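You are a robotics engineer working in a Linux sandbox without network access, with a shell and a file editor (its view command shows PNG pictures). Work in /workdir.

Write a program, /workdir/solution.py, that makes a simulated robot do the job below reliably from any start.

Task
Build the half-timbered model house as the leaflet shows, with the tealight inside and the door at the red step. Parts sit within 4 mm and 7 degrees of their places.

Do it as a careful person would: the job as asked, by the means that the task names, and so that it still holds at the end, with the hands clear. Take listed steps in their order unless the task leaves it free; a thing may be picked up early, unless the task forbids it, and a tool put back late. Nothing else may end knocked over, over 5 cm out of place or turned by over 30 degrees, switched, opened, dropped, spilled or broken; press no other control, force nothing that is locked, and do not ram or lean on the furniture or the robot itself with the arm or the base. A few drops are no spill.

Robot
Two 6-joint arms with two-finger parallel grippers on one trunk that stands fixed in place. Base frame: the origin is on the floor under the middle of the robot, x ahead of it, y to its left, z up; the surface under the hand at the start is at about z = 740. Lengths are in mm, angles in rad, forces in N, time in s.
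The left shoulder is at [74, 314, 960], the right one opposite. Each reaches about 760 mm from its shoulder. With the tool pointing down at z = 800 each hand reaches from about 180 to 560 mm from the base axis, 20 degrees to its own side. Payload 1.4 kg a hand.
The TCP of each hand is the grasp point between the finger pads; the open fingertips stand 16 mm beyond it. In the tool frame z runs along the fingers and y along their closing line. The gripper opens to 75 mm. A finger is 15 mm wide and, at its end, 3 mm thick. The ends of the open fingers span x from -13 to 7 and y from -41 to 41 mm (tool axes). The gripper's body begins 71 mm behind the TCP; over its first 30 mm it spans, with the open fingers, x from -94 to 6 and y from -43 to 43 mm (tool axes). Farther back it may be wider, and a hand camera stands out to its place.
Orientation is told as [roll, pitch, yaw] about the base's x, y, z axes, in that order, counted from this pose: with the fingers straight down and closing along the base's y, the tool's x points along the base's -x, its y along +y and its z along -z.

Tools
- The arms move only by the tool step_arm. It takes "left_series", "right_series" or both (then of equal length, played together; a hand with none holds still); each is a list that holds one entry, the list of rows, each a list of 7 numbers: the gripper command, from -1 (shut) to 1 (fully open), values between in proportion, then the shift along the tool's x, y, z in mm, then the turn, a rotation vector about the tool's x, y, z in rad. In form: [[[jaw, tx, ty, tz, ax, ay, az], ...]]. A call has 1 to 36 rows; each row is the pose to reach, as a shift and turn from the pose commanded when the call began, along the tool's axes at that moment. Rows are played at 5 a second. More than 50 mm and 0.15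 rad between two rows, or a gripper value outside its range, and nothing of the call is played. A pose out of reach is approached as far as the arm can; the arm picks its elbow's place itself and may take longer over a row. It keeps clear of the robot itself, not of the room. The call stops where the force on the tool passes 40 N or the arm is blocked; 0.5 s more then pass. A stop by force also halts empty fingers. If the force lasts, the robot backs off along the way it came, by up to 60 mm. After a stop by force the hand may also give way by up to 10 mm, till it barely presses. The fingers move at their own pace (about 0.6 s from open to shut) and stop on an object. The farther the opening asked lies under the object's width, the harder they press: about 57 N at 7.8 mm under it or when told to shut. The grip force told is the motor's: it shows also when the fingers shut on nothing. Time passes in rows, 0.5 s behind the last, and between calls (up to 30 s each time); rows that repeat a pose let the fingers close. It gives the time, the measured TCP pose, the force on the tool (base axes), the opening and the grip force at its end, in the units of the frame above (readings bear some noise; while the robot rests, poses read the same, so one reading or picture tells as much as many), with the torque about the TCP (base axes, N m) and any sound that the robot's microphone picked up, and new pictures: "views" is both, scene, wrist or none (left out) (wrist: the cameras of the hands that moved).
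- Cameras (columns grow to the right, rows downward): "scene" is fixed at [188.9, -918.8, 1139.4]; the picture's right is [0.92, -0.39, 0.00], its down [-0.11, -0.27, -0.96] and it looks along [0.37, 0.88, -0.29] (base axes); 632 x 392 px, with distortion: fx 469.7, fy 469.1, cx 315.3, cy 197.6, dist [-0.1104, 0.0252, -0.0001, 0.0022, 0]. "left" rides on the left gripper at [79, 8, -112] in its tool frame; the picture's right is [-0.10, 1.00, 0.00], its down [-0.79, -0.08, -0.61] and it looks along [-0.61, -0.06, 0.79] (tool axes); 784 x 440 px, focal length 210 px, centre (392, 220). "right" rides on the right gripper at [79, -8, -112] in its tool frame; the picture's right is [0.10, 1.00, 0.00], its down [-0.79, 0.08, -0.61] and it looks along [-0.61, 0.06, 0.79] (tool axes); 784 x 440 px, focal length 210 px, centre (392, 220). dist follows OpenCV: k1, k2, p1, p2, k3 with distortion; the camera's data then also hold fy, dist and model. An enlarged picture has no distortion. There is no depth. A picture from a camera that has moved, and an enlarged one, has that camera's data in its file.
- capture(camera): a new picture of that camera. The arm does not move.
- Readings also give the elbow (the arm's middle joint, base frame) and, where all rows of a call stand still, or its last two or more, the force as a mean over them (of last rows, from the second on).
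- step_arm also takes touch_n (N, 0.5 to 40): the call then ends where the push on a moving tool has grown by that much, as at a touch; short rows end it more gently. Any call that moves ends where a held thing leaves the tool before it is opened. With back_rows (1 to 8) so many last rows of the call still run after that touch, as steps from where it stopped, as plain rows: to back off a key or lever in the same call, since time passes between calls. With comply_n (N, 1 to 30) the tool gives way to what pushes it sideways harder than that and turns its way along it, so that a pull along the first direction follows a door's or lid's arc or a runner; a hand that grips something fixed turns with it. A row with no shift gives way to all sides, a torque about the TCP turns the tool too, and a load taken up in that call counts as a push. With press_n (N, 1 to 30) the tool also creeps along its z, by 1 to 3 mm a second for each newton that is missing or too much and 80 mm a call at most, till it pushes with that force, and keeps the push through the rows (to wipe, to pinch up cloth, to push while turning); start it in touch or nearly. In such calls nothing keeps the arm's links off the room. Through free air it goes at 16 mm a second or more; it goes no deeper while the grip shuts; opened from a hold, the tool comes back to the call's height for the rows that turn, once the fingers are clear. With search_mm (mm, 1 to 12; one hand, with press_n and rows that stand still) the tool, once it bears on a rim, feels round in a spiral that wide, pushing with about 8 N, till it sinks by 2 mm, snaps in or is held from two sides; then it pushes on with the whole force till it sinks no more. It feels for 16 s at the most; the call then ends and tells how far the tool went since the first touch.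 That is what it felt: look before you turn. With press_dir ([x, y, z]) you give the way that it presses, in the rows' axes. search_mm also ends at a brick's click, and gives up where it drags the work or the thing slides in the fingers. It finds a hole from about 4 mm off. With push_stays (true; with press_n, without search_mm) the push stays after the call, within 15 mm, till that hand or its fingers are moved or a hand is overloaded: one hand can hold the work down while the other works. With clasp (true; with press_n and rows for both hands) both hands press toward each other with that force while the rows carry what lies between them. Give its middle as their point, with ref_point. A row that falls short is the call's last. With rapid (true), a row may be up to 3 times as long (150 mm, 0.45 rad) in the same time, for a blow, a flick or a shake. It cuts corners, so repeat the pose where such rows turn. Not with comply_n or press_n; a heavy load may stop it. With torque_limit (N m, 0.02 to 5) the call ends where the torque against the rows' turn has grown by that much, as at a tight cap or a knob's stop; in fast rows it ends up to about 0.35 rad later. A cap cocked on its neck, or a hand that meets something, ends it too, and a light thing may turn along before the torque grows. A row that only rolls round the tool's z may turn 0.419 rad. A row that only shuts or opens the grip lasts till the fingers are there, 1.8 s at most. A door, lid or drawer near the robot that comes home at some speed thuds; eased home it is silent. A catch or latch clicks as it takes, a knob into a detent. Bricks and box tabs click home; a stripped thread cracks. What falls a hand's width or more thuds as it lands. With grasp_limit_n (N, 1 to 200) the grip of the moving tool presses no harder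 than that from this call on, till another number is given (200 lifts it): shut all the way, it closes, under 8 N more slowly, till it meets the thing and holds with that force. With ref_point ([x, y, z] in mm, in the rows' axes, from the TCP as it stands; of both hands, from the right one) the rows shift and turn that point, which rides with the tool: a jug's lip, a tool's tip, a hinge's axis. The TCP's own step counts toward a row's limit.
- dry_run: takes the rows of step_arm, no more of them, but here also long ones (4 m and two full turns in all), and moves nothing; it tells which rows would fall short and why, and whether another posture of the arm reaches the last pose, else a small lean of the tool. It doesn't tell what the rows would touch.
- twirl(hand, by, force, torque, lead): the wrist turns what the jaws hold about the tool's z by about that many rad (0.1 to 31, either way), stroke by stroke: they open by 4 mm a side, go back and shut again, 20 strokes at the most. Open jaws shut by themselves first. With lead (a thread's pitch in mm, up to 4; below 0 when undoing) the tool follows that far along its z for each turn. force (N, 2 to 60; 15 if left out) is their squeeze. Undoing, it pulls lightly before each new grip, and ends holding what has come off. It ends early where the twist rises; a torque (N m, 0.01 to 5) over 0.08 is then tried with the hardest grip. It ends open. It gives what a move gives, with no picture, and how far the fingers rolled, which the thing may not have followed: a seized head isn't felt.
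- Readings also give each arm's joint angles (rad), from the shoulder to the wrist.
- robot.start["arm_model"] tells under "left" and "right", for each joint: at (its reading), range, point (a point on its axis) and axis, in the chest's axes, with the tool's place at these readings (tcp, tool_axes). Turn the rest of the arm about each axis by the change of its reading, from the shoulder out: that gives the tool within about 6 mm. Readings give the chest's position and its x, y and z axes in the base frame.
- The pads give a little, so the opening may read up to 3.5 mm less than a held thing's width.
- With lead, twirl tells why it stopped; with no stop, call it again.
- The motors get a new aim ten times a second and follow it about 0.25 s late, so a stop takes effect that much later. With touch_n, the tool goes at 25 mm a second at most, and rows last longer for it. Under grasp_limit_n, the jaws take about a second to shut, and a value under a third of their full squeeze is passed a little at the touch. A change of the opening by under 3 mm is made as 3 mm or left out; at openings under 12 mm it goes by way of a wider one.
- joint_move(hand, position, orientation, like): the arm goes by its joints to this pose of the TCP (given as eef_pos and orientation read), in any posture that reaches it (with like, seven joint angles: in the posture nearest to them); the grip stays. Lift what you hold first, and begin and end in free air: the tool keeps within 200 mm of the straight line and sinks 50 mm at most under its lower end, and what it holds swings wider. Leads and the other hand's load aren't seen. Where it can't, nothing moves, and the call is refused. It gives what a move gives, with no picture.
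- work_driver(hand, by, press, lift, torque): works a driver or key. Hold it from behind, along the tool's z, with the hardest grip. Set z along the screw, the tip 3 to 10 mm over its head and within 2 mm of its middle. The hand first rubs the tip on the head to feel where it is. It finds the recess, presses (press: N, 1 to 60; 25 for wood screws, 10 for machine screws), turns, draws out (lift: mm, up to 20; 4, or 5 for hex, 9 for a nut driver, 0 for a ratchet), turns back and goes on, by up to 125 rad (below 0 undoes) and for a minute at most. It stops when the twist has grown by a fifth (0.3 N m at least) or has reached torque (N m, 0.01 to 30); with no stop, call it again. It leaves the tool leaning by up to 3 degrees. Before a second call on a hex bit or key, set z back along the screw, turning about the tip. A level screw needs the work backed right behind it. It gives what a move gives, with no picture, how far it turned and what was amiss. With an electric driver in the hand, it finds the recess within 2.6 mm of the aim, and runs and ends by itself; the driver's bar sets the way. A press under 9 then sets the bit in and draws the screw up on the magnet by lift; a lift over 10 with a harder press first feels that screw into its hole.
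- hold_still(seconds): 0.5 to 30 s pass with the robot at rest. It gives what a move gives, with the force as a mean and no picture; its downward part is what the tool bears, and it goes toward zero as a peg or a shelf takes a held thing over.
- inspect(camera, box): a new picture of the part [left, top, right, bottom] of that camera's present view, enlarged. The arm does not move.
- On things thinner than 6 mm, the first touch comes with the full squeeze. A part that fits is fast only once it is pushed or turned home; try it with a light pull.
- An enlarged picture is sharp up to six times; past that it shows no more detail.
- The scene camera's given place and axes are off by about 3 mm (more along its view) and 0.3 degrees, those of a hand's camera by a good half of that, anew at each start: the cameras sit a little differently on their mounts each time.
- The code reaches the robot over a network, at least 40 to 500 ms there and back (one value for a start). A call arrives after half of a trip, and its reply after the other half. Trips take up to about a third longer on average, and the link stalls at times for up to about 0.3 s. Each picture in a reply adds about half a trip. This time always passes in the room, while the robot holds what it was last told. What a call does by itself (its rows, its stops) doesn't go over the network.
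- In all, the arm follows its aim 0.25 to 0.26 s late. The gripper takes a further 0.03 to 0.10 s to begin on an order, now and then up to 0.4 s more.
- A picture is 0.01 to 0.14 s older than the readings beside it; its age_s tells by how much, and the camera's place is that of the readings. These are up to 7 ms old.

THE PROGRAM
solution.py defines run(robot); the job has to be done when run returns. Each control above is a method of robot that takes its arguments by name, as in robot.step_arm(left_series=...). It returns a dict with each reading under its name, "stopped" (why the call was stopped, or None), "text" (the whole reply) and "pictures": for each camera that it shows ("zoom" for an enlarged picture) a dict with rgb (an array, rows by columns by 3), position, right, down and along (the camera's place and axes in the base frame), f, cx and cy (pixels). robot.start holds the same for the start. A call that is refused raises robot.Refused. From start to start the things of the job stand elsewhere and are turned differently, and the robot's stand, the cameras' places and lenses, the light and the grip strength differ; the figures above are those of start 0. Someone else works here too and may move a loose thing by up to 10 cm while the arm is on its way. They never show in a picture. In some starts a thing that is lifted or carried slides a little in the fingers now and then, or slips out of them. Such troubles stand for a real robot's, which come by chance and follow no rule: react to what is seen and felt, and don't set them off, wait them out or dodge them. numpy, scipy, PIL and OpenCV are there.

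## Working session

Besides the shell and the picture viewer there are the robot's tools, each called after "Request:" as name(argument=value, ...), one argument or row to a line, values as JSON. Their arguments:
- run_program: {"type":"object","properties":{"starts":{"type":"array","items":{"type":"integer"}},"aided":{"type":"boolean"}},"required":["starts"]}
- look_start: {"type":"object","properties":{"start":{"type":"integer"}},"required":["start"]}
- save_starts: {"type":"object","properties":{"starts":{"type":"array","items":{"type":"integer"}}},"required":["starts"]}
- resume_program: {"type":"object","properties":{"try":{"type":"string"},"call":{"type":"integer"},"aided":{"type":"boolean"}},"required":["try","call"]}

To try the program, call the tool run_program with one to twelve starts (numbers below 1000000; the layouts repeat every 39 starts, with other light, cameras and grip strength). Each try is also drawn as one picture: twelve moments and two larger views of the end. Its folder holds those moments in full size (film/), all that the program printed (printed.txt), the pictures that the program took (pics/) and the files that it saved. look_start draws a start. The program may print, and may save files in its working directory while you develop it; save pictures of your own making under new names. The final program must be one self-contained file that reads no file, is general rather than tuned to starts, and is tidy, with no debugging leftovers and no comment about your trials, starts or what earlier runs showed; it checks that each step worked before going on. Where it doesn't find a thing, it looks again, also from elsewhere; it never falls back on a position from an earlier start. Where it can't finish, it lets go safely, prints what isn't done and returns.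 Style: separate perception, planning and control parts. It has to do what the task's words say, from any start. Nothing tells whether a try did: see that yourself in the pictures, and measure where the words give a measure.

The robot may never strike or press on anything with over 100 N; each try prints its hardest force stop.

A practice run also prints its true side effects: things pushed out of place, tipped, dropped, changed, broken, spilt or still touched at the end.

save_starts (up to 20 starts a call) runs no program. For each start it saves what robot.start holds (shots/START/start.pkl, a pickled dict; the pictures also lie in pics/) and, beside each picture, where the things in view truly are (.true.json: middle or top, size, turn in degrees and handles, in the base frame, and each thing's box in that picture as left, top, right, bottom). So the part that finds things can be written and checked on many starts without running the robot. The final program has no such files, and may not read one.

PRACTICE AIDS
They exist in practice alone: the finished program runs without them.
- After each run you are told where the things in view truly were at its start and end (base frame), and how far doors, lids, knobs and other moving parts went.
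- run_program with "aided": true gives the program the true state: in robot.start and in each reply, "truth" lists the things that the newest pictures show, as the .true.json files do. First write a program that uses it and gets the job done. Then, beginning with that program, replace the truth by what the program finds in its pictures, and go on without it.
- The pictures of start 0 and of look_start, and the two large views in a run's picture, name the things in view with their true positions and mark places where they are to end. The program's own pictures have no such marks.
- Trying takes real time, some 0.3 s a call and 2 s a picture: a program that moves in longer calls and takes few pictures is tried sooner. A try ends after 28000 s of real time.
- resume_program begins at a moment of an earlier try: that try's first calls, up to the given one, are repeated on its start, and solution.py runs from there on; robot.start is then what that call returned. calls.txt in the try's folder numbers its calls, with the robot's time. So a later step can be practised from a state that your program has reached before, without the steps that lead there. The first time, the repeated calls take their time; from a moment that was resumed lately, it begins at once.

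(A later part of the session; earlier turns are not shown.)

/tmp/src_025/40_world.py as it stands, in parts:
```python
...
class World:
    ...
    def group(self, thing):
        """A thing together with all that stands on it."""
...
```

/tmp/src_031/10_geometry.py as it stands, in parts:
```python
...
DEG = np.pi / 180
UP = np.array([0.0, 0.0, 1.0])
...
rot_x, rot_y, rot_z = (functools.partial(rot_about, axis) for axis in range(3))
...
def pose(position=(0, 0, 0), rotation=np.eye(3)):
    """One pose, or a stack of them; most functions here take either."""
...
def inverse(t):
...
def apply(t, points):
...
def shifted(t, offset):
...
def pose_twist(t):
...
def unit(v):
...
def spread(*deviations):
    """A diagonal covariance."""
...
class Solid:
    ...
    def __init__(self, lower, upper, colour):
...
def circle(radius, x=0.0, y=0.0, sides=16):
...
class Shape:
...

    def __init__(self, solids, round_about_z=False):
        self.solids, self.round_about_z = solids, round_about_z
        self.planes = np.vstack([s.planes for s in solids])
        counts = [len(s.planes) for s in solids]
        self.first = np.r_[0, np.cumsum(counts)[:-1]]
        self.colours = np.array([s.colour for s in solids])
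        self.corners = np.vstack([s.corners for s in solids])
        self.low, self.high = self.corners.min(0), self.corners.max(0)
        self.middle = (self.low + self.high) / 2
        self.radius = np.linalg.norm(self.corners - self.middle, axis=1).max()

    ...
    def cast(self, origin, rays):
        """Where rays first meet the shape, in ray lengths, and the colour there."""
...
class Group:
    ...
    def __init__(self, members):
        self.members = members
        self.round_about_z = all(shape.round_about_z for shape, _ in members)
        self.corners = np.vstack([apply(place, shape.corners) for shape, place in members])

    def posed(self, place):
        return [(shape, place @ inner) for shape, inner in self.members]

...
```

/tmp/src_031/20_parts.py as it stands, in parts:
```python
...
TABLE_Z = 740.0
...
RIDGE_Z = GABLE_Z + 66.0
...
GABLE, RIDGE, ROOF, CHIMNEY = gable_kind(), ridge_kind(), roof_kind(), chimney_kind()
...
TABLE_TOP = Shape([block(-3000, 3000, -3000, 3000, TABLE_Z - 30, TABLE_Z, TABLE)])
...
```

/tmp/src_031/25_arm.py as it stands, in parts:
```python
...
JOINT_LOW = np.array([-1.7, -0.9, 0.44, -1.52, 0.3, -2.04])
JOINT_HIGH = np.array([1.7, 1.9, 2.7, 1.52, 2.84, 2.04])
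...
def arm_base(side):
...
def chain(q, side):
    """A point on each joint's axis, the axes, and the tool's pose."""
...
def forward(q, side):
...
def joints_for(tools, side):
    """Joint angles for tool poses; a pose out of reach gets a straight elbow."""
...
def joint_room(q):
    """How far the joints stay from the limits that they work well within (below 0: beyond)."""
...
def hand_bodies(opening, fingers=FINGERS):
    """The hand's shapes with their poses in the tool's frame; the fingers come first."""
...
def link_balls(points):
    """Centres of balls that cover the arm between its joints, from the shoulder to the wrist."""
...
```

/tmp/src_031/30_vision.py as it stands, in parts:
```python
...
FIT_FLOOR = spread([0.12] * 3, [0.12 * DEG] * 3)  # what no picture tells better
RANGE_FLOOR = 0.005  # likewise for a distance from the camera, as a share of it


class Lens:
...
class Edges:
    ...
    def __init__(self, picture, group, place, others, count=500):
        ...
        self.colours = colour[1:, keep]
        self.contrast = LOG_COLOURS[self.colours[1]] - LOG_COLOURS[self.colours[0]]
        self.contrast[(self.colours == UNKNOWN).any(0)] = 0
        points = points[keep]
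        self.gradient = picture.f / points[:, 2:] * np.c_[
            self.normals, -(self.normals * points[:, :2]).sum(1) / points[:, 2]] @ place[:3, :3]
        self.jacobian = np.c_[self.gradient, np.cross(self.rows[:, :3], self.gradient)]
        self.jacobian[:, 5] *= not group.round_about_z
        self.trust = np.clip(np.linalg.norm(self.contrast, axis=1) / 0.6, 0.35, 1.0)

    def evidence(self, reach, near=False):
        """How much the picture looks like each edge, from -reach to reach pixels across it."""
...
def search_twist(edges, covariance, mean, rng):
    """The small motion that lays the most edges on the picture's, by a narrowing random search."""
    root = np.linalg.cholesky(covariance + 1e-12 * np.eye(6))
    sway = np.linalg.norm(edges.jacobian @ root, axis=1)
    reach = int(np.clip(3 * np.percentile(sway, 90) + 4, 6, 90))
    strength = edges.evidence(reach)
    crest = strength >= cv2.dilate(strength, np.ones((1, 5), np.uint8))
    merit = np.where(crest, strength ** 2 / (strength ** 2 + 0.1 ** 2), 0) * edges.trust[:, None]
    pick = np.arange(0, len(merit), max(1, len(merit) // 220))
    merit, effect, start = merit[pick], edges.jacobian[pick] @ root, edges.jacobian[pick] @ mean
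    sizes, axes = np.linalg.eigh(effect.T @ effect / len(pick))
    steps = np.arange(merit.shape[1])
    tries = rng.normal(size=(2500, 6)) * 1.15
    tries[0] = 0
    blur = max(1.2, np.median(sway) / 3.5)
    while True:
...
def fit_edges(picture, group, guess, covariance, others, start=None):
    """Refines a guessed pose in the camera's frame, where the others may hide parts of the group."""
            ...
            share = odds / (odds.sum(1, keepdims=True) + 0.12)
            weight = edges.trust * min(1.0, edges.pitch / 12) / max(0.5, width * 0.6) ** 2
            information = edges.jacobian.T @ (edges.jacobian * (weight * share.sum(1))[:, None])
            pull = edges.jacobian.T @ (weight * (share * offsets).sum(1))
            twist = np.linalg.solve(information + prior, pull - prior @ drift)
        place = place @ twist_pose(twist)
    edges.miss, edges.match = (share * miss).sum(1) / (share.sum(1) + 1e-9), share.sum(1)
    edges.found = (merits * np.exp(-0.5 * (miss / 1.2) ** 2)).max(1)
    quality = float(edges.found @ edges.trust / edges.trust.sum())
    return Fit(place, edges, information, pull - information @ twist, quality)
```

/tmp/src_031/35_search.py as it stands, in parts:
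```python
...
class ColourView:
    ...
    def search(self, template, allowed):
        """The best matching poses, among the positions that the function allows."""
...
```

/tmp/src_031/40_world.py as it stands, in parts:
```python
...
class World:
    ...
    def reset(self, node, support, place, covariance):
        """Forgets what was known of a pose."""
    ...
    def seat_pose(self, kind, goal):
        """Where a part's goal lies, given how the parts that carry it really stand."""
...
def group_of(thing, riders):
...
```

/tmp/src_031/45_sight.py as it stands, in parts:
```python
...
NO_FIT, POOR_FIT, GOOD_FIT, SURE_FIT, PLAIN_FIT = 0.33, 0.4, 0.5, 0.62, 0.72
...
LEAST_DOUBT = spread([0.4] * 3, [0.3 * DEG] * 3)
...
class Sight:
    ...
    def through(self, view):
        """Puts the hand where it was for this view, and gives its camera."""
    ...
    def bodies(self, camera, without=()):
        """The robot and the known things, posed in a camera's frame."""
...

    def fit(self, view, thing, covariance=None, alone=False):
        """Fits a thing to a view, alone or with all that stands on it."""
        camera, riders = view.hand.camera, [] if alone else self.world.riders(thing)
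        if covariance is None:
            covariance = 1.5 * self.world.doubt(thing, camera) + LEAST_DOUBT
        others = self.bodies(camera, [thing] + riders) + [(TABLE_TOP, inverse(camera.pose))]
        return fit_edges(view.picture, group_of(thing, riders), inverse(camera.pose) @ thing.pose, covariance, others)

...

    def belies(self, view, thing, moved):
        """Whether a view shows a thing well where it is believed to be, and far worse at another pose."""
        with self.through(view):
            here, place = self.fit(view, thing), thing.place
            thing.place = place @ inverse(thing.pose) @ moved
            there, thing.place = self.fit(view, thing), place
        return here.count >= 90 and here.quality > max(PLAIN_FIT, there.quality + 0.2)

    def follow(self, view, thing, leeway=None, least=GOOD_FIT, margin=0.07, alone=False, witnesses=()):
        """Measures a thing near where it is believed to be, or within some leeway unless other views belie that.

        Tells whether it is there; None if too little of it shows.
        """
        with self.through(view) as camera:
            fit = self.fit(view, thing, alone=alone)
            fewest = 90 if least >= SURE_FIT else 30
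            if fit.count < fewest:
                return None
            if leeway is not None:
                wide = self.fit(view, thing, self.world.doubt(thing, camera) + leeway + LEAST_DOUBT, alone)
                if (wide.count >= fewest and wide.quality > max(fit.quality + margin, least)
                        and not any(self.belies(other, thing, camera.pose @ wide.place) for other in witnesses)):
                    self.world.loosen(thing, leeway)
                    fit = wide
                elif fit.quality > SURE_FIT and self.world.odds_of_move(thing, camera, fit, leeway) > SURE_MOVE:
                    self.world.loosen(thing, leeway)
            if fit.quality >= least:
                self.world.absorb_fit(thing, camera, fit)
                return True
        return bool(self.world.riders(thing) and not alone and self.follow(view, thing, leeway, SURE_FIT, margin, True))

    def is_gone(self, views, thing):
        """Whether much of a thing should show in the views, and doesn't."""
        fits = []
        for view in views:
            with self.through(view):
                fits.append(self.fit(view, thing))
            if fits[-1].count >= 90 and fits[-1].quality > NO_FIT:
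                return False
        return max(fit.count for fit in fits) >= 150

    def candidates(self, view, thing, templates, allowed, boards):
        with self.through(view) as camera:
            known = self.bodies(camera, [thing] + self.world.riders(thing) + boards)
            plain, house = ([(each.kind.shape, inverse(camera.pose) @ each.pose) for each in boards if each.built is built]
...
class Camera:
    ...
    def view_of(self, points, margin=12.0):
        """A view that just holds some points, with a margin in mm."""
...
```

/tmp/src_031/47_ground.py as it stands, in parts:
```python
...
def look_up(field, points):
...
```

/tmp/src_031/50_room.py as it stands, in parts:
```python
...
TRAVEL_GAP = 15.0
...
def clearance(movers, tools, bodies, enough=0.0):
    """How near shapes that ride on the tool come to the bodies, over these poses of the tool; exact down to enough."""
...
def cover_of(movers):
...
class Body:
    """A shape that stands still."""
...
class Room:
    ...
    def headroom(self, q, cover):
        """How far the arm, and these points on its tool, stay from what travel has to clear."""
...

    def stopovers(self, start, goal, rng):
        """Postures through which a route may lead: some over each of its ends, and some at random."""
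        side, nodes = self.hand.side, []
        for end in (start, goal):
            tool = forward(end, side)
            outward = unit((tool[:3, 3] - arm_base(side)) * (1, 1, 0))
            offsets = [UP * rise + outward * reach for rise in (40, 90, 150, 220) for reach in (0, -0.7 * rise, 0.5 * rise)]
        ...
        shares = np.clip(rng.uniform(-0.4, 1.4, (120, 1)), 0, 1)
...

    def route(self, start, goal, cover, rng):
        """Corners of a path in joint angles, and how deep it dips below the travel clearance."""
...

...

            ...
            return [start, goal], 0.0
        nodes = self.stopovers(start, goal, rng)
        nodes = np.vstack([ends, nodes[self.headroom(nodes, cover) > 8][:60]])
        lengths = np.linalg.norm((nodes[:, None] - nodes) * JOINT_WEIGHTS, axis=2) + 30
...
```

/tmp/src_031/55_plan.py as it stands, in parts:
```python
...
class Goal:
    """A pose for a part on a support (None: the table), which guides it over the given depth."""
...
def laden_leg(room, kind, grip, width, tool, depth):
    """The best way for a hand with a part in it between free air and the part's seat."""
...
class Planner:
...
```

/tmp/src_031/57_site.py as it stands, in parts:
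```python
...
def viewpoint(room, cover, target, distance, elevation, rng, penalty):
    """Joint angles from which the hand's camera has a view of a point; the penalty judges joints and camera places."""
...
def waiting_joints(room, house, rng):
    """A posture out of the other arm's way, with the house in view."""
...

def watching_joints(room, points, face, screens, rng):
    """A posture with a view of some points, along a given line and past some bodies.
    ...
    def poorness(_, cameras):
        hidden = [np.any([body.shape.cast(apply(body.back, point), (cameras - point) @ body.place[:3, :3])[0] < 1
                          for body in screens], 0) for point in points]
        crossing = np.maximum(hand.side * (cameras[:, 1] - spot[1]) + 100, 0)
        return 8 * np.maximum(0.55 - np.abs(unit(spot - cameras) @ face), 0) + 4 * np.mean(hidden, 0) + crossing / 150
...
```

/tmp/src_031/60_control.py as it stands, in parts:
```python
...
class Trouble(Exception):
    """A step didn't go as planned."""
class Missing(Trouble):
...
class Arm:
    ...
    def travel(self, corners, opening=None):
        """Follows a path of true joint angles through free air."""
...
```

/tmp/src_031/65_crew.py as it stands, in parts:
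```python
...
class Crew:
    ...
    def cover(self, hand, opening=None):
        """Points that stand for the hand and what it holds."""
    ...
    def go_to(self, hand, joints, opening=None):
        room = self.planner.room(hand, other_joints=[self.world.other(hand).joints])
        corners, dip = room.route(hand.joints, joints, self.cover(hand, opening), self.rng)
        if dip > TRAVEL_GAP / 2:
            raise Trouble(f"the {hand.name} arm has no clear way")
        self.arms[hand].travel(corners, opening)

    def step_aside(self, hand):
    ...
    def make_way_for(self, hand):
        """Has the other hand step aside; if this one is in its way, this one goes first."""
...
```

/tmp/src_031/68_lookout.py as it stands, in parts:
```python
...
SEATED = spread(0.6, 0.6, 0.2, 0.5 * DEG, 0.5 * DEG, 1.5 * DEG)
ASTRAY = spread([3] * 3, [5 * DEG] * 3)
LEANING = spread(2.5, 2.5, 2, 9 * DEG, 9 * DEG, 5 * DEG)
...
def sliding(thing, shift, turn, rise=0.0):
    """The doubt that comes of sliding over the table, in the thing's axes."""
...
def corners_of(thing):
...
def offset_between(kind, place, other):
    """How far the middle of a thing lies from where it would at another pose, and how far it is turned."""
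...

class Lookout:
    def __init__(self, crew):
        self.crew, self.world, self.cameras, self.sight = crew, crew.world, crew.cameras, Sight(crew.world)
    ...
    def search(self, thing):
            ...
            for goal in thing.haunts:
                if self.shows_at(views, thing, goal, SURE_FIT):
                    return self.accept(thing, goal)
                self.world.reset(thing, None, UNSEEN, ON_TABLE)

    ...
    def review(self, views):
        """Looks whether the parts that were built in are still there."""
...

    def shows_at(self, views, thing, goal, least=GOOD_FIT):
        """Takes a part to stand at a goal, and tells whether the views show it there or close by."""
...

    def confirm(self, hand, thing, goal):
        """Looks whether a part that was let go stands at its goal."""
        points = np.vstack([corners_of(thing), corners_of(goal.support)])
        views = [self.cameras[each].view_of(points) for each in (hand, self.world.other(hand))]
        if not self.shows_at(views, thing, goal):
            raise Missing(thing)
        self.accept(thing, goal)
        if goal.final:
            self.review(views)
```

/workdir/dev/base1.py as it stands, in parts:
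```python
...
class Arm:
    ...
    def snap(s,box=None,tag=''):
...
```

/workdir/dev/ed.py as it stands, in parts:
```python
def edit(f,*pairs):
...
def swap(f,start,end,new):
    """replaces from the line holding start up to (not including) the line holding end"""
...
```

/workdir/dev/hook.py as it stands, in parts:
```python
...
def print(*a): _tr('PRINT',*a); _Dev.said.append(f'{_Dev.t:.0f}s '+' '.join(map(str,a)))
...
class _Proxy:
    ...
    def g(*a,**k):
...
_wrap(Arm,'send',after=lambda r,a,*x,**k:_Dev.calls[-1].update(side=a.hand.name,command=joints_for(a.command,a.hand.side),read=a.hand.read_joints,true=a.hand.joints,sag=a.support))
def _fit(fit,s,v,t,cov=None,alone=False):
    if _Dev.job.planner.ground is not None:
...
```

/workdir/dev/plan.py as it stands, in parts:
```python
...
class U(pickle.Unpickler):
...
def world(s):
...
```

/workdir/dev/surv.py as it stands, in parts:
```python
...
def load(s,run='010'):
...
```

```bash
cd /workdir && cat > /tmp/t6.py <<'E'
exec(open('/workdir/dev/tidy.py').read())
W,roof=U(open('/tmp/w244.pkl','rb')).load(); L,R=W.hands; _,G=world(244%39); G.heights[:]=TABLE_Z
PL=Planner(W); PL.ground=G; PL.waiting={L:L.joints}; PL.waiting[R]=waiting_joints(PL.room(R),W.things[0].pose,np.random.default_rng(0))
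tool=R.pose@pose((0,0,6)); grip=inverse(roof.pose)@tool; rng=np.random.default_rng(1)
room=PL.room(R,[roof]); cover=cover_of(hand_bodies(26)+[(ROOF.hull,inverse(grip))])
print(L.pose[:3,3].round())
for z in (0,20,40,80,120,160,200):
    q=joints_for(shifted(tool,[0,0,z]),1); pts,_,T=chain(q,1); m=apply(T,cover); hr=m[:,2]-look_up(room.hand_ceiling,m); b=link_balls(pts); lr=b[:,2]-look_up(room.link_ceiling,b)
    print(z,'hand %.0f'%hr.min(),m[hr.argmin()].round(),'link %.0f'%lr.min(),b[lr.argmin()].round(),'joint %.2f'%joint_room(q))
for dx in (-4,0,4,8,12):
  for dy in (-10,0,10):
    t0=shifted(tool,[dx,dy,0]); leg=laden_leg(room,ROOF,grip,26,t0,0.); print(dx,dy,'lift %.1f'%leg.cost,leg.corners[1:],end=' ')
    for e in ([0,0,0],[-3,0,-2],[-6,0,-3],[3,-3,-2]) if leg.corners else ():
        q=joints_for(shifted(t0,leg.corners[-1]+e),1); c,dip=room.route(q,PL.waiting[R],cover,rng); print('| head %.0f dip %.0f'%(room.headroom(q,cover),dip),end=' ')
    print()
E
python3 /tmp/t6.py
```

```text
[377. 346. 994.]
0 hand -575 [200. 254. 745.] link 37 [  69. -282.  960.] joint 0.45
20 hand -555 [200. 254. 765.] link 37 [  69. -282.  960.] joint 0.39
40 hand -535 [200. 254. 785.] link 37 [  69. -282.  960.] joint 0.33
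80 hand -495 [200. 254. 825.] link 37 [  69. -282.  960.] joint 0.19
120 hand -455 [200. 254. 865.] link 37 [  69. -282.  960.] joint -0.01
160 hand -69 [282. 243. 901.] link 37 [  69. -282.  960.] joint -0.21
200 hand 49 [189. 232. 932.] link 37 [  69. -282.  960.] joint -0.28
-4 -10 lift inf () 
-4 0 lift inf () 
-4 10 lift inf () 
0 -10 lift inf () 
0 0 lift inf () 
0 10 lift inf () 
4 -10 lift inf () 
4 0 lift inf () 
4 10 lift inf () 
8 -10 lift inf () 
8 0 lift inf () 
8 10 lift inf () 
12 -10 lift 0.3 [array([-3.2 , -7.38, 19.1 ])] | head 4 dip 0 | head 2 dip 0 | head -122 dip 15 | head -5 dip 10 
12 0 lift 0.3 [array([ -5.24, -12.35,  29.83])] | head 15 dip 0 | head -110 dip 8 | head -111 dip 52 | head 13 dip 0 
12 10 lift inf () 
```

```bash
cd /workdir && python3 - <<'E'
exec(open('/workdir/dev/ed.py').read())
swap('src/50_room.py','    def stopovers(self','    def route(self','''    def stopovers(self, start, goal, aside, rng):
        """Postures through which a route may lead: some over each of its ends or so far aside of that, and some at random."""
        side, nodes = self.hand.side, []
        for end in (start, goal):
            tool = forward(end, side)
            outward = unit((tool[:3, 3] - arm_base(side)) * (1, 1, 0))
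            offsets = [UP * rise + outward * reach for rise in (40, 90, 150, 220) for reach in (0, -0.7 * rise, 0.5 * rise)]
            offsets += [(*point, rise) for point in circle(aside, sides=8) for rise in (8, 60, 130, 220) if aside]
            nodes += list(joints_for(shifted(tool, offsets), side)) + list(end - np.outer((0.12, 0.3, 0.5), np.eye(6)[1]))
        shares = np.clip(rng.uniform(-0.4, 1.4, (120, 1)), 0, 1)
        jitter = rng.normal(size=(120, 6)) * [0.15, 0.2, 0.3, 0.3, 0.15, 0.2] + [0, -0.45, 0.1, 0.05, 0, 0]
        nodes = np.vstack([nodes, start + shares * (goal - start) + jitter * rng.uniform(0.4, 1.5, (120, 1))])
        return np.clip(nodes, JOINT_LOW + 0.1, JOINT_HIGH - 0.1)

''')
edit('src/50_room.py',('def route(self, start, goal, cover, rng):','def route(self, start, goal, cover, aside, rng):'),
 ('nodes = self.stopovers(start, goal, rng)','nodes = self.stopovers(start, goal, aside, rng)'),
 ('> 8][:60]])','> 8][:110 if aside else 60]])'))
edit('src/65_crew.py',('''        corners, dip = room.route(hand.joints, joints, self.cover(hand, opening), self.rng)
        if dip > TRAVEL_GAP / 2:
            raise Trouble(f"the {hand.name} arm has no clear way")
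        self.arms[hand].travel(corners, opening)
''','''        for aside in (0.0, 12.0, 24.0):
            corners, dip = room.route(hand.joints, joints, self.cover(hand, opening), aside, self.rng)
            if dip <= TRAVEL_GAP / 2:
                return self.arms[hand].travel(corners, opening)
        raise Trouble(f"the {hand.name} arm has no clear way")
'''))
E
grep -n "\.route(" src/*.py dev/*.py | cut -c1-140; cat dev/new.py | head -8 | cut -c1-160
cat > /tmp/t6.py <<'E'
exec(open('/workdir/dev/tidy.py').read())
W,roof=U(open('/tmp/w244.pkl','rb')).load(); L,R=W.hands; _,G=world(244%39); G.heights[:]=TABLE_Z
PL=Planner(W); PL.ground=G; PL.waiting={L:joints_for(shifted(L.pose,[0,25,0]),-1)}; PL.waiting[R]=waiting_joints(PL.room(R),W.things[0].pose,np.random.default_rng(0))
tool=R.pose@pose((0,0,6)); grip=inverse(roof.pose)@tool; rng=np.random.default_rng(1)
room=PL.room(R,[roof]); movers=hand_bodies(26)+[(ROOF.hull,inverse(grip))]; cover=cover_of(movers)
for dx in (4,8,12,16):
  for dy in (-10,0,10):
    t0=shifted(tool,[dx,dy,0]); leg=laden_leg(room,ROOF,grip,26,t0,0.); print(dx,dy,'lift %.1f'%leg.cost,leg.corners[1:],end=' ')
    for e in ([-3,0,-2],[-7,0,-3],[3,-3,-2],[-4,5,-6]) if leg.corners else ():
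        q=joints_for(shifted(t0,leg.corners[-1]+e),1); print('| h%.0f'%room.headroom(q,cover),end=' ')
        for aside in (0,12,24):
            t1=time.time(); c,dip=room.route(q,PL.waiting[R],cover,aside,rng); print('%.0f(%.0fs)'%(dip,time.time()-t1),end=' ')
            if dip<=7.5: 
                path=np.vstack([np.linspace(a,b,20) for a,b in zip(c,c[1:])]); print('ex%.0f'%clearance(movers,forward(path,1),room.bodies,-99),end=' '); break
    print()
E
python3 /tmp/t6.py
```

```text
src/65_crew.py:24:            corners, dip = room.route(hand.joints, joints, self.cover(hand, opening), aside, self.rng)
dev/plan.py:63:                r1,d1=PL.room(h).route(h.joints,a,cover_of(hand_bodies(tk.approach.opening)),rng)
dev/plan.py:65:                r2,d2=PL.room(h,[thing]).route(b,c,cover_of(hand_bodies(tk.width)+[(thing.kind.hull,inverse(tk.grip))]),rng)
import os; os.environ['OPENBLAS_NUM_THREADS']='1'
import sys,pickle,glob,time,json
import numpy as np; np.set_printoptions(suppress=True,linewidth=180,precision=2)
for f in sorted(glob.glob('/workdir/src/*.py')): exec(compile(open(f).read(),f,'exec'))
Hand.snags=()
def show(pic,sc=1):
    im=cv2.resize(pic.rgb[...,::-1],None,fx=sc,fy=sc,interpolation=cv2.INTER_CUBIC); return (255*(im/255.)**0.7).astype(np.uint8)
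def draw(im,e,sc=1):
4 -10 lift inf () 
4 0 lift inf () 
4 10 lift inf () 
8 -10 lift 0.1 [array([ 0.,  0., 15.])] | h-125 0(0s) ex10 | h-126 0(0s) ex10 | h-9 0(0s) ex10 | h-129 0(0s) ex10 
8 0 lift 0.1 [array([ 0.,  0., 15.])] | h-125 0(0s) ex10 | h-126 12(0s) 0(0s) ex10 | h-2 0(0s) ex10 | h-129 0(0s) ex10 
8 10 lift inf () 
12 -10 lift 0.1 [array([ 0.,  0., 15.])] | h-2 0(0s) ex10 | h-126 0(0s) ex10 | h-130 0(0s) ex10 | h-6 0(0s) ex10 
12 0 lift 0.1 [array([ 0.,  0., 15.])] | h-2 0(0s) ex10 | h-126 43(0s) 0(0s) ex10 | h-2 0(0s) ex10 | h-6 0(0s) ex10 
12 10 lift 0.1 [array([ 0.,  0., 15.])] | h-558 21(0s) 0(0s) ex10 | h-559 0(0s) ex10 | h-2 0(0s) ex10 | h-562 32(0s) 0(0s) ex10 
16 -10 lift 0.1 [array([ 0.,  0., 27.])] | h10 0(0s) ex10 | h9 0(0s) ex10 | h-118 0(0s) ex10 | h6 0(0s) ex10 
16 0 lift 0.1 [array([ 0.,  0., 15.])] | h-2 0(0s) ex10 | h-3 0(0s) ex10 | h-2 0(0s) ex10 | h-6 1(0s) ex10 
16 10 lift 0.3 [array([-3.14, -7.41, 19.1 ])] | h2 0(0s) ex10 | h1 0(0s) ex10 | h2 0(0s) ex10 | h-558 0(0s) ex10 
```

```bash
cd /workdir && grep -n "aside" src/50_room.py src/65_crew.py | cut -c1-120 && python3 - <<'E'
exec(open('/workdir/dev/ed.py').read())
edit('dev/plan.py',("cover_of(hand_bodies(tk.approach.opening)),rng)","cover_of(hand_bodies(tk.approach.opening)),0,rng)"),("inverse(tk.grip))]),rng)","inverse(tk.grip))]),0,rng)"))
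swap('src/45_sight.py','    def fit(self, view','    def belies(self','''    def fit(self, view, thing, covariance=None, alone=False, guess=None):
        """Fits a thing to a view, alone or with all that stands on it."""
        camera, riders = view.hand.camera, [] if alone else self.world.riders(thing)
        if covariance is None:
            covariance = 1.5 * self.world.doubt(thing, camera) + LEAST_DOUBT
        others = self.bodies(camera, [thing] + riders) + [(TABLE_TOP, inverse(camera.pose))]
        return fit_edges(view.picture, group_of(thing, riders), inverse(camera.pose) @ (thing.pose if guess is None else guess),
                         covariance, others)

    def wide_fit(self, view, thing, leeway, alone, hints):
        """The best fit within some leeway, or near one of some hinted places on the thing's support."""
        doubt = self.world.doubt(thing, view.hand.camera) + LEAST_DOUBT
        guesses = [thing.pose @ inverse(thing.place) @ hint for hint in hints]
        if thing.kind is RIDGE:  # only its small ends tell where it lies along its length
            guesses += [thing.pose @ pose((step * np.sqrt(leeway[0, 0]), 0, 0)) for step in range(-3, 4)]
        fits = [self.fit(view, thing, doubt + leeway, alone)] + [self.fit(view, thing, doubt + leeway / 4, alone, each) for each in guesses]
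        return max(fits, key=lambda fit: fit.quality * (fit.count >= 0.5 * fits[0].count))

    def glance(self, view, thing):
        """How a view shows a thing where it is believed to be."""
        with self.through(view):
            return self.fit(view, thing)

''')
edit('src/45_sight.py',
 ('alone=False, witnesses=()):','alone=False, witnesses=(), hints=()):'),
 ('wide = self.fit(view, thing, self.world.doubt(thing, camera) + leeway + LEAST_DOUBT, alone)','wide = self.wide_fit(view, thing, leeway, alone, hints)'),
 ('''        for view in views:
            with self.through(view):
                fits.append(self.fit(view, thing))
            if fits[-1].count >= 90 and fits[-1].quality > NO_FIT:
                return False
        return max(fit.count for fit in fits) >= 150
''','''        for view in views:
            fits.append(self.glance(view, thing))
            if fits[-1].count >= 90 and fits[-1].quality > NO_FIT:
                return False
        return max(fit.count for fit in fits) >= 150

    def is_doubtful(self, views, thing):
        """Whether one of the views should show a thing, and shows it poorly."""
        return any(fit.count >= 90 and fit.quality < GOOD_FIT for fit in (self.glance(view, thing) for view in views))
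'''))

edit('src/57_site.py',
 ('''        hidden = [np.any([body.shape.cast(apply(body.back, point), (cameras - point) @ body.place[:3, :3])[0] < 1
                          for body in screens], 0) for point in points]
''','''        hidden = [is_hidden(point, cameras, screens) for point in points]
'''),
 ('def watching_joints(','''def is_hidden(point, eyes, screens):
    """From which of the eyes some bodies hide a point."""
    return np.any([body.shape.cast(apply(body.back, point), (eyes - point) @ body.place[:3, :3])[0] < 1 for body in screens], 0)


def shown_share(thing, eyes, screens):
    """How much of a thing shows from each eye past some bodies, as a share of its surface."""
    skin = thing.kind.hull.skin
    rows = np.random.default_rng(0).choice(skin, 48, p=skin[:, 7] / skin[:, 7].sum())
    return np.mean([np.maximum(unit(eyes - point) @ normal, 0) * ~is_hidden(point, eyes, screens)
                    for point, normal in zip(apply(thing.pose, rows[:, :3] + rows[:, 3:6]), rows[:, 3:6] @ thing.pose[:3, :3].T)], 0)


def inspecting_joints(rooms, covers, thing, screens, rng):
    """Postures from which the most of a thing shows, each with its hand, the best first."""
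    def poorness(_, eyes):
        return -4 * np.log(shown_share(thing, eyes, screens) + 0.01)

    spot, options = apply(thing.pose, thing.kind.shape.middle), []
    for room, cover in zip(rooms, covers):
        joints = viewpoint(room, cover, spot, 280, 40 * DEG, rng, poorness)
        if joints is not None:
            options.append((poorness(None, (forward(joints, room.hand.side) @ room.hand.camera.place)[None, :3, 3])[0], room.hand, joints))
    return [option[1:] for option in sorted(options, key=lambda option: option[0])]


def watching_joints('''))

edit('src/68_lookout.py',
 ('''class Lookout:
''','''def is_askew(thing, goal):
    distance, angle = offset_between(thing.kind, thing.pose, goal.pose)
    return distance > 3.5 or angle > 6 * DEG


class Lookout:
'''),
 ('''                if self.shows_at(views, thing, goal, SURE_FIT):
                    return self.accept(thing, goal)
''','''                if self.shows_at(views, thing, goal, SURE_FIT) and self.shows_again(thing, goal) is not False:
                    return self.accept(thing, goal)
'''))
swap('src/68_lookout.py','    def shows_at(self','    def confirm(self','''    def shows_at(self, views, thing, goal, least=GOOD_FIT, hints=()):
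        """Takes a part to stand at a goal, and tells whether the views show it there or close by."""
        support, shown = goal.support, False
        self.world.reset(thing, support, inverse(support.pose) @ self.world.seat_pose(thing.kind, goal), SEATED)
        views = [view for view in views if self.sight.follow(view, support, sliding(support, 8, 5 * DEG)) is not False]
        for view in sorted(views, key=lambda view: -self.sight.glance(view, thing).count):
            leeway, witnesses = None if shown else ASTRAY if goal.final else LEANING, [each for each in views if each is not view]
            shown = self.sight.follow(view, thing, leeway, least, 0.1, witnesses=witnesses, hints=hints) or shown
        return shown

    def shows_again(self, thing, goal):
        """Looks for a part at a goal from where the most of it would show; None if no hand gets there."""
        crew, hands = self.crew, self.world.hands
        screens = [Body(each.kind.hull, each.pose) for each in self.world.riders(goal.support) + [goal.support] if each is not thing]
        for hand, joints in inspecting_joints(map(crew.planner.room, hands), map(crew.cover, hands), thing, screens, crew.rng):
            with contextlib.suppress(Trouble):
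                crew.make_way_for(hand)
                crew.go_to(hand, joints)
                view = self.cameras[hand].view_of(np.vstack([corners_of(thing), corners_of(goal.support)]))
                return self.shows_at([view], thing, goal, hints=[thing.place])
        return None

    @staticmethod
    def accept(thing, goal):
        if is_askew(thing, goal):
            distance, angle = offset_between(thing.kind, thing.pose, goal.pose)
            raise Trouble(f"the {thing.kind.name} stands {distance:.1f} mm and {angle / DEG:.0f} degrees off")
        thing.seat = goal if goal.final else None

''')
edit('src/68_lookout.py',
 ('''        """Looks whether a part that was let go stands at its goal."""''','''        """Looks whether a part that was let go stands at its goal; in doubt, a better view decides."""'''),
 ('''        if not self.shows_at(views, thing, goal):
            raise Missing(thing)
        self.accept(thing, goal)
        if goal.final:
            self.review(views)
''','''        shown = self.shows_at(views, thing, goal)
        plain = shown and not is_askew(thing, goal) and not self.sight.is_doubtful(views, thing)
        again = None if plain else self.shows_again(thing, goal)
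        if not (shown if again is None else again):
            raise Missing(thing)
        self.accept(thing, goal)
        if goal.final and plain:
            self.review(views)
'''))
E
grep -n "extent" src/*.py dev/hook.py dev/mock.py; grep -n "def _fit" dev/hook.py; sed -i 's/def _fit(fit,s,v,t,cov=None,alone=False):/def _fit(fit,s,v,t,cov=None,alone=False,guess=None):/' dev/hook.py
cat > /tmp/t7.py <<'E'
exec(open('/workdir/dev/tidy.py').read())
W,V=U(open('/tmp/w235.pkl','rb')).load(); S=Sight(W); t=W.things[-1]; g=Goal(W.things[0],t.place,8.1,True)
L=Lookout.__new__(Lookout); L.world,L.sight=W,S
def tw(T): t=pose_twist(T); return str(np.round(np.r_[t[:3],t[3:]/DEG],1))
for ks in ([212,213],[212],[213]):
    t0=time.time(); print(ks,L.shows_at([V[k] for k in ks],t,g),tw(inverse(g.pose)@t.pose),is_askew(t,g),S.is_doubtful([V[k] for k in ks],t),'%.1fs'%(time.time()-t0))
E
python3 /tmp/t7.py
```

```text
src/50_room.py:126:    def stopovers(self, start, goal, aside, rng):
src/50_room.py:127:        """Postures through which a route may lead: some over each of its ends or so far aside of tha
src/50_room.py:133:            offsets += [(*point, rise) for point in circle(aside, sides=8) for rise in (8, 60, 130, 2
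src/50_room.py:140:    def route(self, start, goal, cover, aside, rng):
src/50_room.py:158:        nodes = self.stopovers(start, goal, aside, rng)
src/50_room.py:159:        nodes = np.vstack([ends, nodes[self.headroom(nodes, cover) > 8][:110 if aside else 60]])
src/65_crew.py:23:        for aside in (0.0, 12.0, 24.0):
src/65_crew.py:24:            corners, dip = room.route(hand.joints, joints, self.cover(hand, opening), aside, self.rng)
src/65_crew.py:29:    def step_aside(self, hand):
src/65_crew.py:35:        """Has the other hand step aside; if this one is in its way, this one goes first."""
src/65_crew.py:37:            self.step_aside(self.world.other(hand))
src/65_crew.py:39:            self.step_aside(hand)
src/65_crew.py:40:            self.step_aside(self.world.other(hand))
43:def _fit(fit,s,v,t,cov=None,alone=False):
[212, 213] True [ 8.1  0.1  3.5  0.1 -1.6  0.2] True False 3.3s
[212] True [11.4 -1.4  2.7 -3.  -1.5 -0. ] True False 2.3s
[213] True [-0.3  0.9  0.9 -3.  -1.9 -0.2] False False 1.4s
```

```bash
cd /workdir && cat > /tmp/t8.py <<'E'
exec(open('/workdir/dev/tidy.py').read())
import re
def tw(T): t=pose_twist(T); return str(np.round(np.r_[t[:3],t[3:]/DEG],1))
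def cases():
    for f in sorted(glob.glob('/workdir/runs/02[579]_*/trace.txt')):
        L=open(f).read().split('\n'); rest=False
        for i,l in enumerate(L):
            if 'SET ' in l: rest='REST' in l
            if 'DONE ridge' in l and not rest:
                ns=[int(re.search(r' c(\d+)',x)[1]) for x in L[:i] if '  view' in x][-2:]; yield f.split('/')[-2],ns
VAR={'q':lambda lw:lw/4,'t':lambda lw:spread(np.sqrt(lw[0,0])/2.5,.7,1.5,.7*DEG,1.5*DEG,.7*DEG)}
part=int(sys.argv[1]); rng=np.random.default_rng(part); res={}
for run,ns in list(cases())[part::2][:11]:
  for j,n in enumerate(ns):
    W,h,v,_=snap(run,n); S=Sight(W); P0=W.things[0]; t=next(x for x in W.things if x.kind is RIDGE)
    g=Goal(P0,pose((0,0,RIDGE_Z)),8.1,True); W.reset(t,P0,inverse(P0.pose)@W.seat_pose(RIDGE,g),SEATED); S.follow(v,P0,sliding(P0,8,5*DEG))
    cam=h.camera; f0=S.fit(v,t); true=cam.pose@f0.place; base=t.place; line=f'{run[4:]} {j} q{f0.quality:.2f} n{f0.count}'
    for d in (0,rng.choice([-1,1])*rng.uniform(4,9)):
        t.place=base@pose((d,0,-3 if d else 0),rot_y(np.sign(d)*-2*DEG)); fn=S.fit(v,t); db=W.doubt(t,cam)+LEAST_DOUBT; fw=S.fit(v,t,db+ASTRAY)
        line+=f' || d{d:+.0f} narrow {fn.quality:.2f}'
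        for name in ('-',*VAR):
            fs=[fw]+([S.fit(v,t,db+VAR[name](ASTRAY),False,t.pose@pose((k*3,0,0))) for k in range(-3,4)] if name in VAR else [])
            f=max(fs,key=lambda f:f.quality*(f.count>=.5*fw.count)); f=f if f.quality>max(fn.quality+.1,.5) else fn
            e=(inverse(true)@cam.pose@f.place)[0,3]; line+=f' {name}:{e:+.0f}'; res.setdefault((j,d!=0,name),[]).append(abs(e)<2.5 or (d!=0 and fn.quality<.5))
    print(line,flush=True)
print({k:f'{sum(v)}/{len(v)}' for k,v in res.items()})
E
(python3 /tmp/t8.py 0 > /tmp/o0.txt 2>&1 &  python3 /tmp/t8.py 1 > /tmp/o1.txt 2>&1; wait); cat /tmp/o0.txt /tmp/o1.txt | cut -c1-400 | sed 's/np.True_/T/g; s/False/F/g'
```

```text
start159 0 q0.70 n223 || d+0 narrow 0.70 -:-0 q:-0 t:-0 || d+5 narrow 0.67 -:+3 q:+3 t:+3
start159 1 q0.75 n352 || d+0 narrow 0.75 -:-0 q:-0 t:-0 || d+4 narrow 0.61 -:-3 q:-3 t:-3
start166 0 q0.80 n302 || d+0 narrow 0.80 -:+0 q:+0 t:+0 || d-8 narrow 0.64 -:-9 q:-1 t:+0
start166 1 q0.57 n320 || d+0 narrow 0.57 -:-0 q:-0 t:-0 || d-9 narrow 0.31 -:-9 q:+5 t:-0
start174 0 q0.77 n322 || d+0 narrow 0.77 -:+0 q:+0 t:+0 || d+8 narrow 0.62 -:+8 q:-0 t:+0
start174 1 q0.53 n293 || d+0 narrow 0.53 -:-0 q:-0 t:-0 || d+7 narrow 0.45 -:+9 q:+9 t:+9
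start182 0 q0.65 n462 || d+0 narrow 0.65 -:+0 q:+0 t:+0 || d+8 narrow 0.52 -:+8 q:-0 t:-0
start182 1 q0.78 n349 || d+0 narrow 0.78 -:-0 q:-0 t:-0 || d+4 narrow 0.78 -:+0 q:+0 t:+0
start189 0 q0.68 n467 || d+0 narrow 0.68 -:+0 q:+0 t:+0 || d-4 narrow 0.64 -:-5 q:-5 t:-5
start189 1 q0.73 n448 || d+0 narrow 0.73 -:+0 q:+0 t:+0 || d+8 narrow 0.33 -:-1 q:-1 t:-1
start195 0 q0.80 n324 || d+0 narrow 0.80 -:-0 q:-0 t:-0 || d+8 narrow 0.54 -:+0 q:+0 t:+0
start195 1 q0.68 n476 || d+0 narrow 0.68 -:-0 q:-0 t:-0 || d-7 narrow 0.61 -:-3 q:-3 t:-3
start197 0 q0.80 n209 || d+0 narrow 0.80 -:+0 q:+0 t:+0 || d-6 narrow 0.69 -:-4 q:-3 t:-4
start197 1 q0.82 n326 || d+0 narrow 0.82 -:+0 q:+0 t:+0 || d-4 narrow 0.82 -:-0 q:-0 t:-0
start202 0 q0.78 n369 || d+0 narrow 0.78 -:+0 q:+0 t:+0 || d-7 narrow 0.70 -:-7 q:-7 t:-7
start202 1 q0.51 n313 || d+0 narrow 0.51 -:+0 q:+2 t:+0 || d-7 narrow 0.35 -:-8 q:+0 t:+0
start206 0 q0.70 n442 || d+0 narrow 0.70 -:+0 q:+0 t:+0 || d-6 narrow 0.69 -:-2 q:-2 t:-2
start206 1 q0.59 n279 || d+0 narrow 0.59 -:+0 q:+0 t:+0 || d+9 narrow 0.37 -:+21 q:+21 t:+21
start211 0 q0.75 n199 || d+0 narrow 0.75 -:-0 q:-0 t:-0 || d+7 narrow 0.67 -:+6 q:+1 t:+6
start211 1 q0.57 n311 || d+0 narrow 0.57 -:+0 q:-0 t:+0 || d+7 narrow 0.48 -:+8 q:-0 t:+8
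start216 0 q0.75 n464 || d+0 narrow 0.75 -:+0 q:+0 t:+0 || d+6 narrow 0.67 -:+7 q:+7 t:+7
start216 1 q0.78 n469 || d+0 narrow 0.78 -:+0 q:+0 t:+0 || d+5 narrow 0.55 -:-1 q:-1 t:-1
{(0, F, '-'): '11/11', (0, F, 'q'): '11/11', (0, F, 't'): '11/11', (0, T, '-'): '2/11', (0, T, 'q'): '6/11', (0, T, 't'): '5/11', (1, F, '-'): '11/11', (1, F, 'q'): '11/11', (1, F, 't'): '11/11', (1, T, '-'): '9/11', (1, T, 'q'): '9/11', (1, T, 't'): '9/11'}
start161 0 q0.73 n439 || d+0 narrow 0.73 -:+0 q:+0 t:+0 || d-9 narrow 0.60 -:-3 q:-3 t:-3
start161 1 q0.72 n377 || d+0 narrow 0.72 -:+0 q:+0 t:+0 || d+5 narrow 0.63 -:+8 q:+0 t:-0
start171 0 q0.60 n359 || d+0 narrow 0.60 -:-0 q:-0 t:-0 || d+6 narrow 0.51 -:+0 q:+0 t:+0
start171 1 q0.76 n574 || d+0 narrow 0.76 -:+0 q:+0 t:+0 || d+6 narrow 0.72 -:+3 q:+3 t:+3
start178 0 q0.79 n419 || d+0 narrow 0.79 -:-0 q:-0 t:-0 || d-6 narrow 0.56 -:+0 q:+0 t:+0
start178 1 q0.46 n315 || d+0 narrow 0.46 -:+10 q:+10 t:+10 || d+7 narrow 0.38 -:+13 q:+4 t:+13
start188 0 q0.81 n175 || d+0 narrow 0.81 -:+0 q:+0 t:+0 || d-8 narrow 0.76 -:-6 q:-6 t:-6
start188 1 q0.79 n357 || d+0 narrow 0.79 -:-0 q:-0 t:-0 || d-7 narrow 0.66 -:-5 q:-0 t:+0
start191 0 q0.85 n153 || d+0 narrow 0.85 -:+0 q:+0 t:+0 || d+8 narrow 0.82 -:+5 q:+5 t:+5
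start191 1 q0.51 n374 || d+0 narrow 0.51 -:+0 q:+0 t:+0 || d-6 narrow 0.36 -:-6 q:+1 t:-6
start196 0 q0.81 n213 || d+0 narrow 0.81 -:+0 q:+0 t:+0 || d-5 narrow 0.66 -:-0 q:+2 t:+2
start196 1 q0.73 n327 || d+0 narrow 0.73 -:-0 q:-0 t:-0 || d-6 narrow 0.64 -:-8 q:+0 t:+0
start201 0 q0.69 n438 || d+0 narrow 0.69 -:-0 q:-0 t:-0 || d+5 narrow 0.57 -:+1 q:+1 t:+1
start201 1 q0.84 n477 || d+0 narrow 0.84 -:+0 q:+0 t:+0 || d-8 narrow 0.59 -:-8 q:+0 t:+0
start204 0 q0.82 n149 || d+0 narrow 0.82 -:+0 q:+0 t:+0 || d-6 narrow 0.70 -:-2 q:+0 t:+0
start204 1 q0.78 n328 || d+0 narrow 0.78 -:-0 q:-0 t:-0 || d-9 narrow 0.66 -:-8 q:-0 t:-0
start209 0 q0.79 n271 || d+0 narrow 0.79 -:+0 q:+0 t:+0 || d+8 narrow 0.68 -:+1 q:+1 t:+1
start209 1 q0.82 n306 || d+0 narrow 0.82 -:+0 q:+0 t:+0 || d+7 narrow 0.84 -:+3 q:+3 t:+3
start212 0 q0.76 n240 || d+0 narrow 0.76 -:+0 q:+0 t:+0 || d+5 narrow 0.49 -:+0 q:+0 t:-0
start212 1 q0.64 n327 || d+0 narrow 0.64 -:-0 q:-0 t:-0 || d-9 narrow 0.44 -:-0 q:-0 t:-0
start218 0 q0.69 n474 || d+0 narrow 0.69 -:-0 q:-0 t:-0 || d-5 narrow 0.65 -:-3 q:-3 t:-3
start218 1 q0.79 n456 || d+0 narrow 0.79 -:+0 q:+0 t:+0 || d+7 narrow 0.64 -:-4 q:-4 t:-4
{(0, F, '-'): '11/11', (0, F, 'q'): '11/11', (0, F, 't'): '11/11', (0, T, '-'): '7/11', (0, T, 'q'): '7/11', (0, T, 't'): '7/11', (1, F, '-'): '10/11', (1, F, 'q'): '10/11', (1, F, 't'): '10/11', (1, T, '-'): '3/11', (1, T, 'q'): '8/11', (1, T, 't'): '8/11'}
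```

```bash
cd /workdir && python3 - <<'E'
exec(open('/workdir/dev/ed.py').read())
edit('src/10_geometry.py',
 ('''    def __init__(self, solids, round_about_z=False):
        self.solids, self.round_about_z = solids, round_about_z
''','''    def __init__(self, solids, round_about_z=False):
        self.solids, self.round_about_z = solids, round_about_z
'''),
 ('''        self.corners = np.vstack([apply(place, shape.corners) for shape, place in members])
''','''        self.corners = np.vstack([apply(place, shape.corners) for shape, place in members])
        length, *others = np.ptp(self.corners, axis=0)
        self.beam = length > 4 * max(others)
'''))
edit('src/30_vision.py',
 ('''        self.trust = np.clip(np.linalg.norm(self.contrast, axis=1) / 0.6, 0.35, 1.0)
''','''        self.trust = np.clip(np.linalg.norm(self.contrast, axis=1) / 0.6, 0.35, 1.0)
        self.say = self.trust * np.where(group.beam & (np.abs(self.rows[:, 3]) < 0.5), END_SAY, 1.0)
'''),
 ("0) * edges.trust[:, None]","0) * edges.say[:, None] * edges.trust.sum() / edges.say.sum()"),
 ("quality = float(edges.found @ edges.trust / edges.trust.sum())","quality = float(edges.found @ edges.say / edges.say.sum())"),
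 ("RANGE_FLOOR = 0.005  # likewise for a distance from the camera, as a share of it\n","RANGE_FLOOR = 0.005  # likewise for a distance from the camera, as a share of it\nEND_SAY = 3.0  # only its few edges across tell where a beam lies along its length, so they count for more\n"))
E
sed -i "s/^VAR=.*/VAR={'q':lambda lw:lw\/4}/" /tmp/t8.py
(python3 /tmp/t8.py 0 > /tmp/o0.txt 2>&1 &  python3 /tmp/t8.py 1 > /tmp/o1.txt 2>&1; wait); cat /tmp/o0.txt /tmp/o1.txt | cut -c1-400 | sed 's/np.True_/T/g; s/False/F/g; s/narrow //g; s/start//'; python3 /tmp/t7.py
```

```text
159 0 q0.72 n170 || d+0 0.72 -:+0 q:+0 || d+5 0.63 -:+3 q:+3
159 1 q0.76 n352 || d+0 0.76 -:+0 q:+0 || d+4 0.42 -:-3 q:-2
166 0 q0.80 n302 || d+0 0.80 -:+0 q:+0 || d-8 0.51 -:-1 q:-1
166 1 q0.65 n319 || d+0 0.65 -:+0 q:+0 || d-9 0.27 -:+2 q:+2
174 0 q0.78 n322 || d+0 0.78 -:+0 q:+0 || d+8 0.54 -:-1 q:-0
174 1 q0.58 n296 || d+0 0.58 -:-0 q:-0 || d+7 0.42 -:+10 q:+10
182 0 q0.69 n462 || d+0 0.69 -:+0 q:+0 || d+8 0.48 -:+0 q:+0
182 1 q0.77 n345 || d+0 0.77 -:+0 q:+0 || d+4 0.77 -:+0 q:+0
189 0 q0.68 n467 || d+0 0.68 -:+0 q:+0 || d-4 0.57 -:-0 q:-0
189 1 q0.74 n448 || d+0 0.74 -:+0 q:+0 || d+8 0.50 -:-0 q:-0
195 0 q0.79 n324 || d+0 0.79 -:+0 q:+0 || d+8 0.43 -:+0 q:+0
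195 1 q0.66 n476 || d+0 0.66 -:+0 q:+0 || d-7 0.48 -:-3 q:-3
197 0 q0.80 n206 || d+0 0.80 -:+0 q:+0 || d-6 0.62 -:-3 q:-3
197 1 q0.83 n326 || d+0 0.83 -:+0 q:+0 || d-4 0.83 -:-0 q:-0
202 0 q0.77 n369 || d+0 0.77 -:+0 q:+0 || d-7 0.59 -:-1 q:-1
202 1 q0.54 n313 || d+0 0.54 -:+0 q:+0 || d-7 0.32 -:-0 q:-0
206 0 q0.73 n443 || d+0 0.73 -:-0 q:-0 || d-6 0.72 -:-2 q:-2
206 1 q0.63 n277 || d+0 0.63 -:-0 q:-0 || d+9 0.41 -:+8 q:+7
211 0 q0.76 n248 || d+0 0.76 -:+0 q:+0 || d+7 0.60 -:+6 q:-1
211 1 q0.59 n311 || d+0 0.59 -:-0 q:-0 || d+7 0.41 -:+0 q:-0
216 0 q0.76 n331 || d+0 0.76 -:-0 q:-0 || d+6 0.68 -:+7 q:+7
216 1 q0.79 n469 || d+0 0.79 -:-0 q:-0 || d+5 0.75 -:+0 q:+0
{(0, F, '-'): '11/11', (0, F, 'q'): '11/11', (0, T, '-'): '7/11', (0, T, 'q'): '8/11', (1, F, '-'): '11/11', (1, F, 'q'): '11/11', (1, T, '-'): '11/11', (1, T, 'q'): '11/11'}
161 0 q0.74 n440 || d+0 0.74 -:-0 q:-0 || d-9 0.58 -:-3 q:-0
161 1 q0.74 n377 || d+0 0.74 -:-0 q:-0 || d+5 0.42 -:+0 q:-0
171 0 q0.64 n359 || d+0 0.64 -:+0 q:+0 || d+6 0.43 -:+0 q:+0
171 1 q0.72 n573 || d+0 0.72 -:+0 q:+0 || d+6 0.68 -:+2 q:+2
178 0 q0.80 n420 || d+0 0.80 -:-0 q:-0 || d-6 0.61 -:-0 q:-0
178 1 q0.51 n315 || d+0 0.51 -:+0 q:+0 || d+7 0.37 -:+5 q:+6
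188 0 q0.81 n241 || d+0 0.81 -:+0 q:+0 || d-8 0.73 -:-6 q:-6
188 1 q0.80 n357 || d+0 0.80 -:+0 q:+0 || d-7 0.58 -:-0 q:-0
191 0 q0.81 n154 || d+0 0.81 -:+0 q:+0 || d+8 0.81 -:+5 q:+5
191 1 q0.54 n374 || d+0 0.54 -:-0 q:-0 || d-6 0.25 -:+0 q:+0
196 0 q0.81 n213 || d+0 0.81 -:-0 q:-0 || d-5 0.57 -:-0 q:+0
196 1 q0.75 n327 || d+0 0.75 -:+0 q:+0 || d-6 0.56 -:-8 q:-0
201 0 q0.71 n439 || d+0 0.71 -:+0 q:+0 || d+5 0.53 -:+1 q:+0
201 1 q0.84 n477 || d+0 0.84 -:+0 q:+0 || d-8 0.44 -:+0 q:+0
204 0 q0.80 n150 || d+0 0.80 -:+0 q:+0 || d-6 0.57 -:-2 q:-1
204 1 q0.79 n329 || d+0 0.79 -:-0 q:-0 || d-9 0.57 -:-9 q:-0
209 0 q0.77 n270 || d+0 0.77 -:+0 q:+0 || d+8 0.57 -:+1 q:+2
209 1 q0.84 n305 || d+0 0.84 -:+0 q:+0 || d+7 0.84 -:+3 q:+3
212 0 q0.76 n240 || d+0 0.76 -:-0 q:-0 || d+5 0.40 -:+0 q:-0
212 1 q0.64 n327 || d+0 0.64 -:-0 q:-0 || d-9 0.37 -:-0 q:-0
218 0 q0.66 n474 || d+0 0.66 -:-0 q:-0 || d-5 0.60 -:-3 q:-3
218 1 q0.79 n457 || d+0 0.79 -:+0 q:+0 || d+7 0.50 -:-0 q:-0
{(0, F, '-'): '11/11', (0, F, 'q'): '11/11', (0, T, '-'): '7/11', (0, T, 'q'): '8/11', (1, F, '-'): '11/11', (1, F, 'q'): '11/11', (1, T, '-'): '8/11', (1, T, 'q'): '10/11'}
[212, 213] True [ 8.1  0.1  3.5  0.1 -1.6  0.2] True False 3.2s
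[212] True [ 7.9  0.1  3.6  0.1 -1.5  0.2] True False 1.7s
[213] True [ 8.1  2.4  3.6  4.5 -2.2 -0.1] True False 1.1s
```

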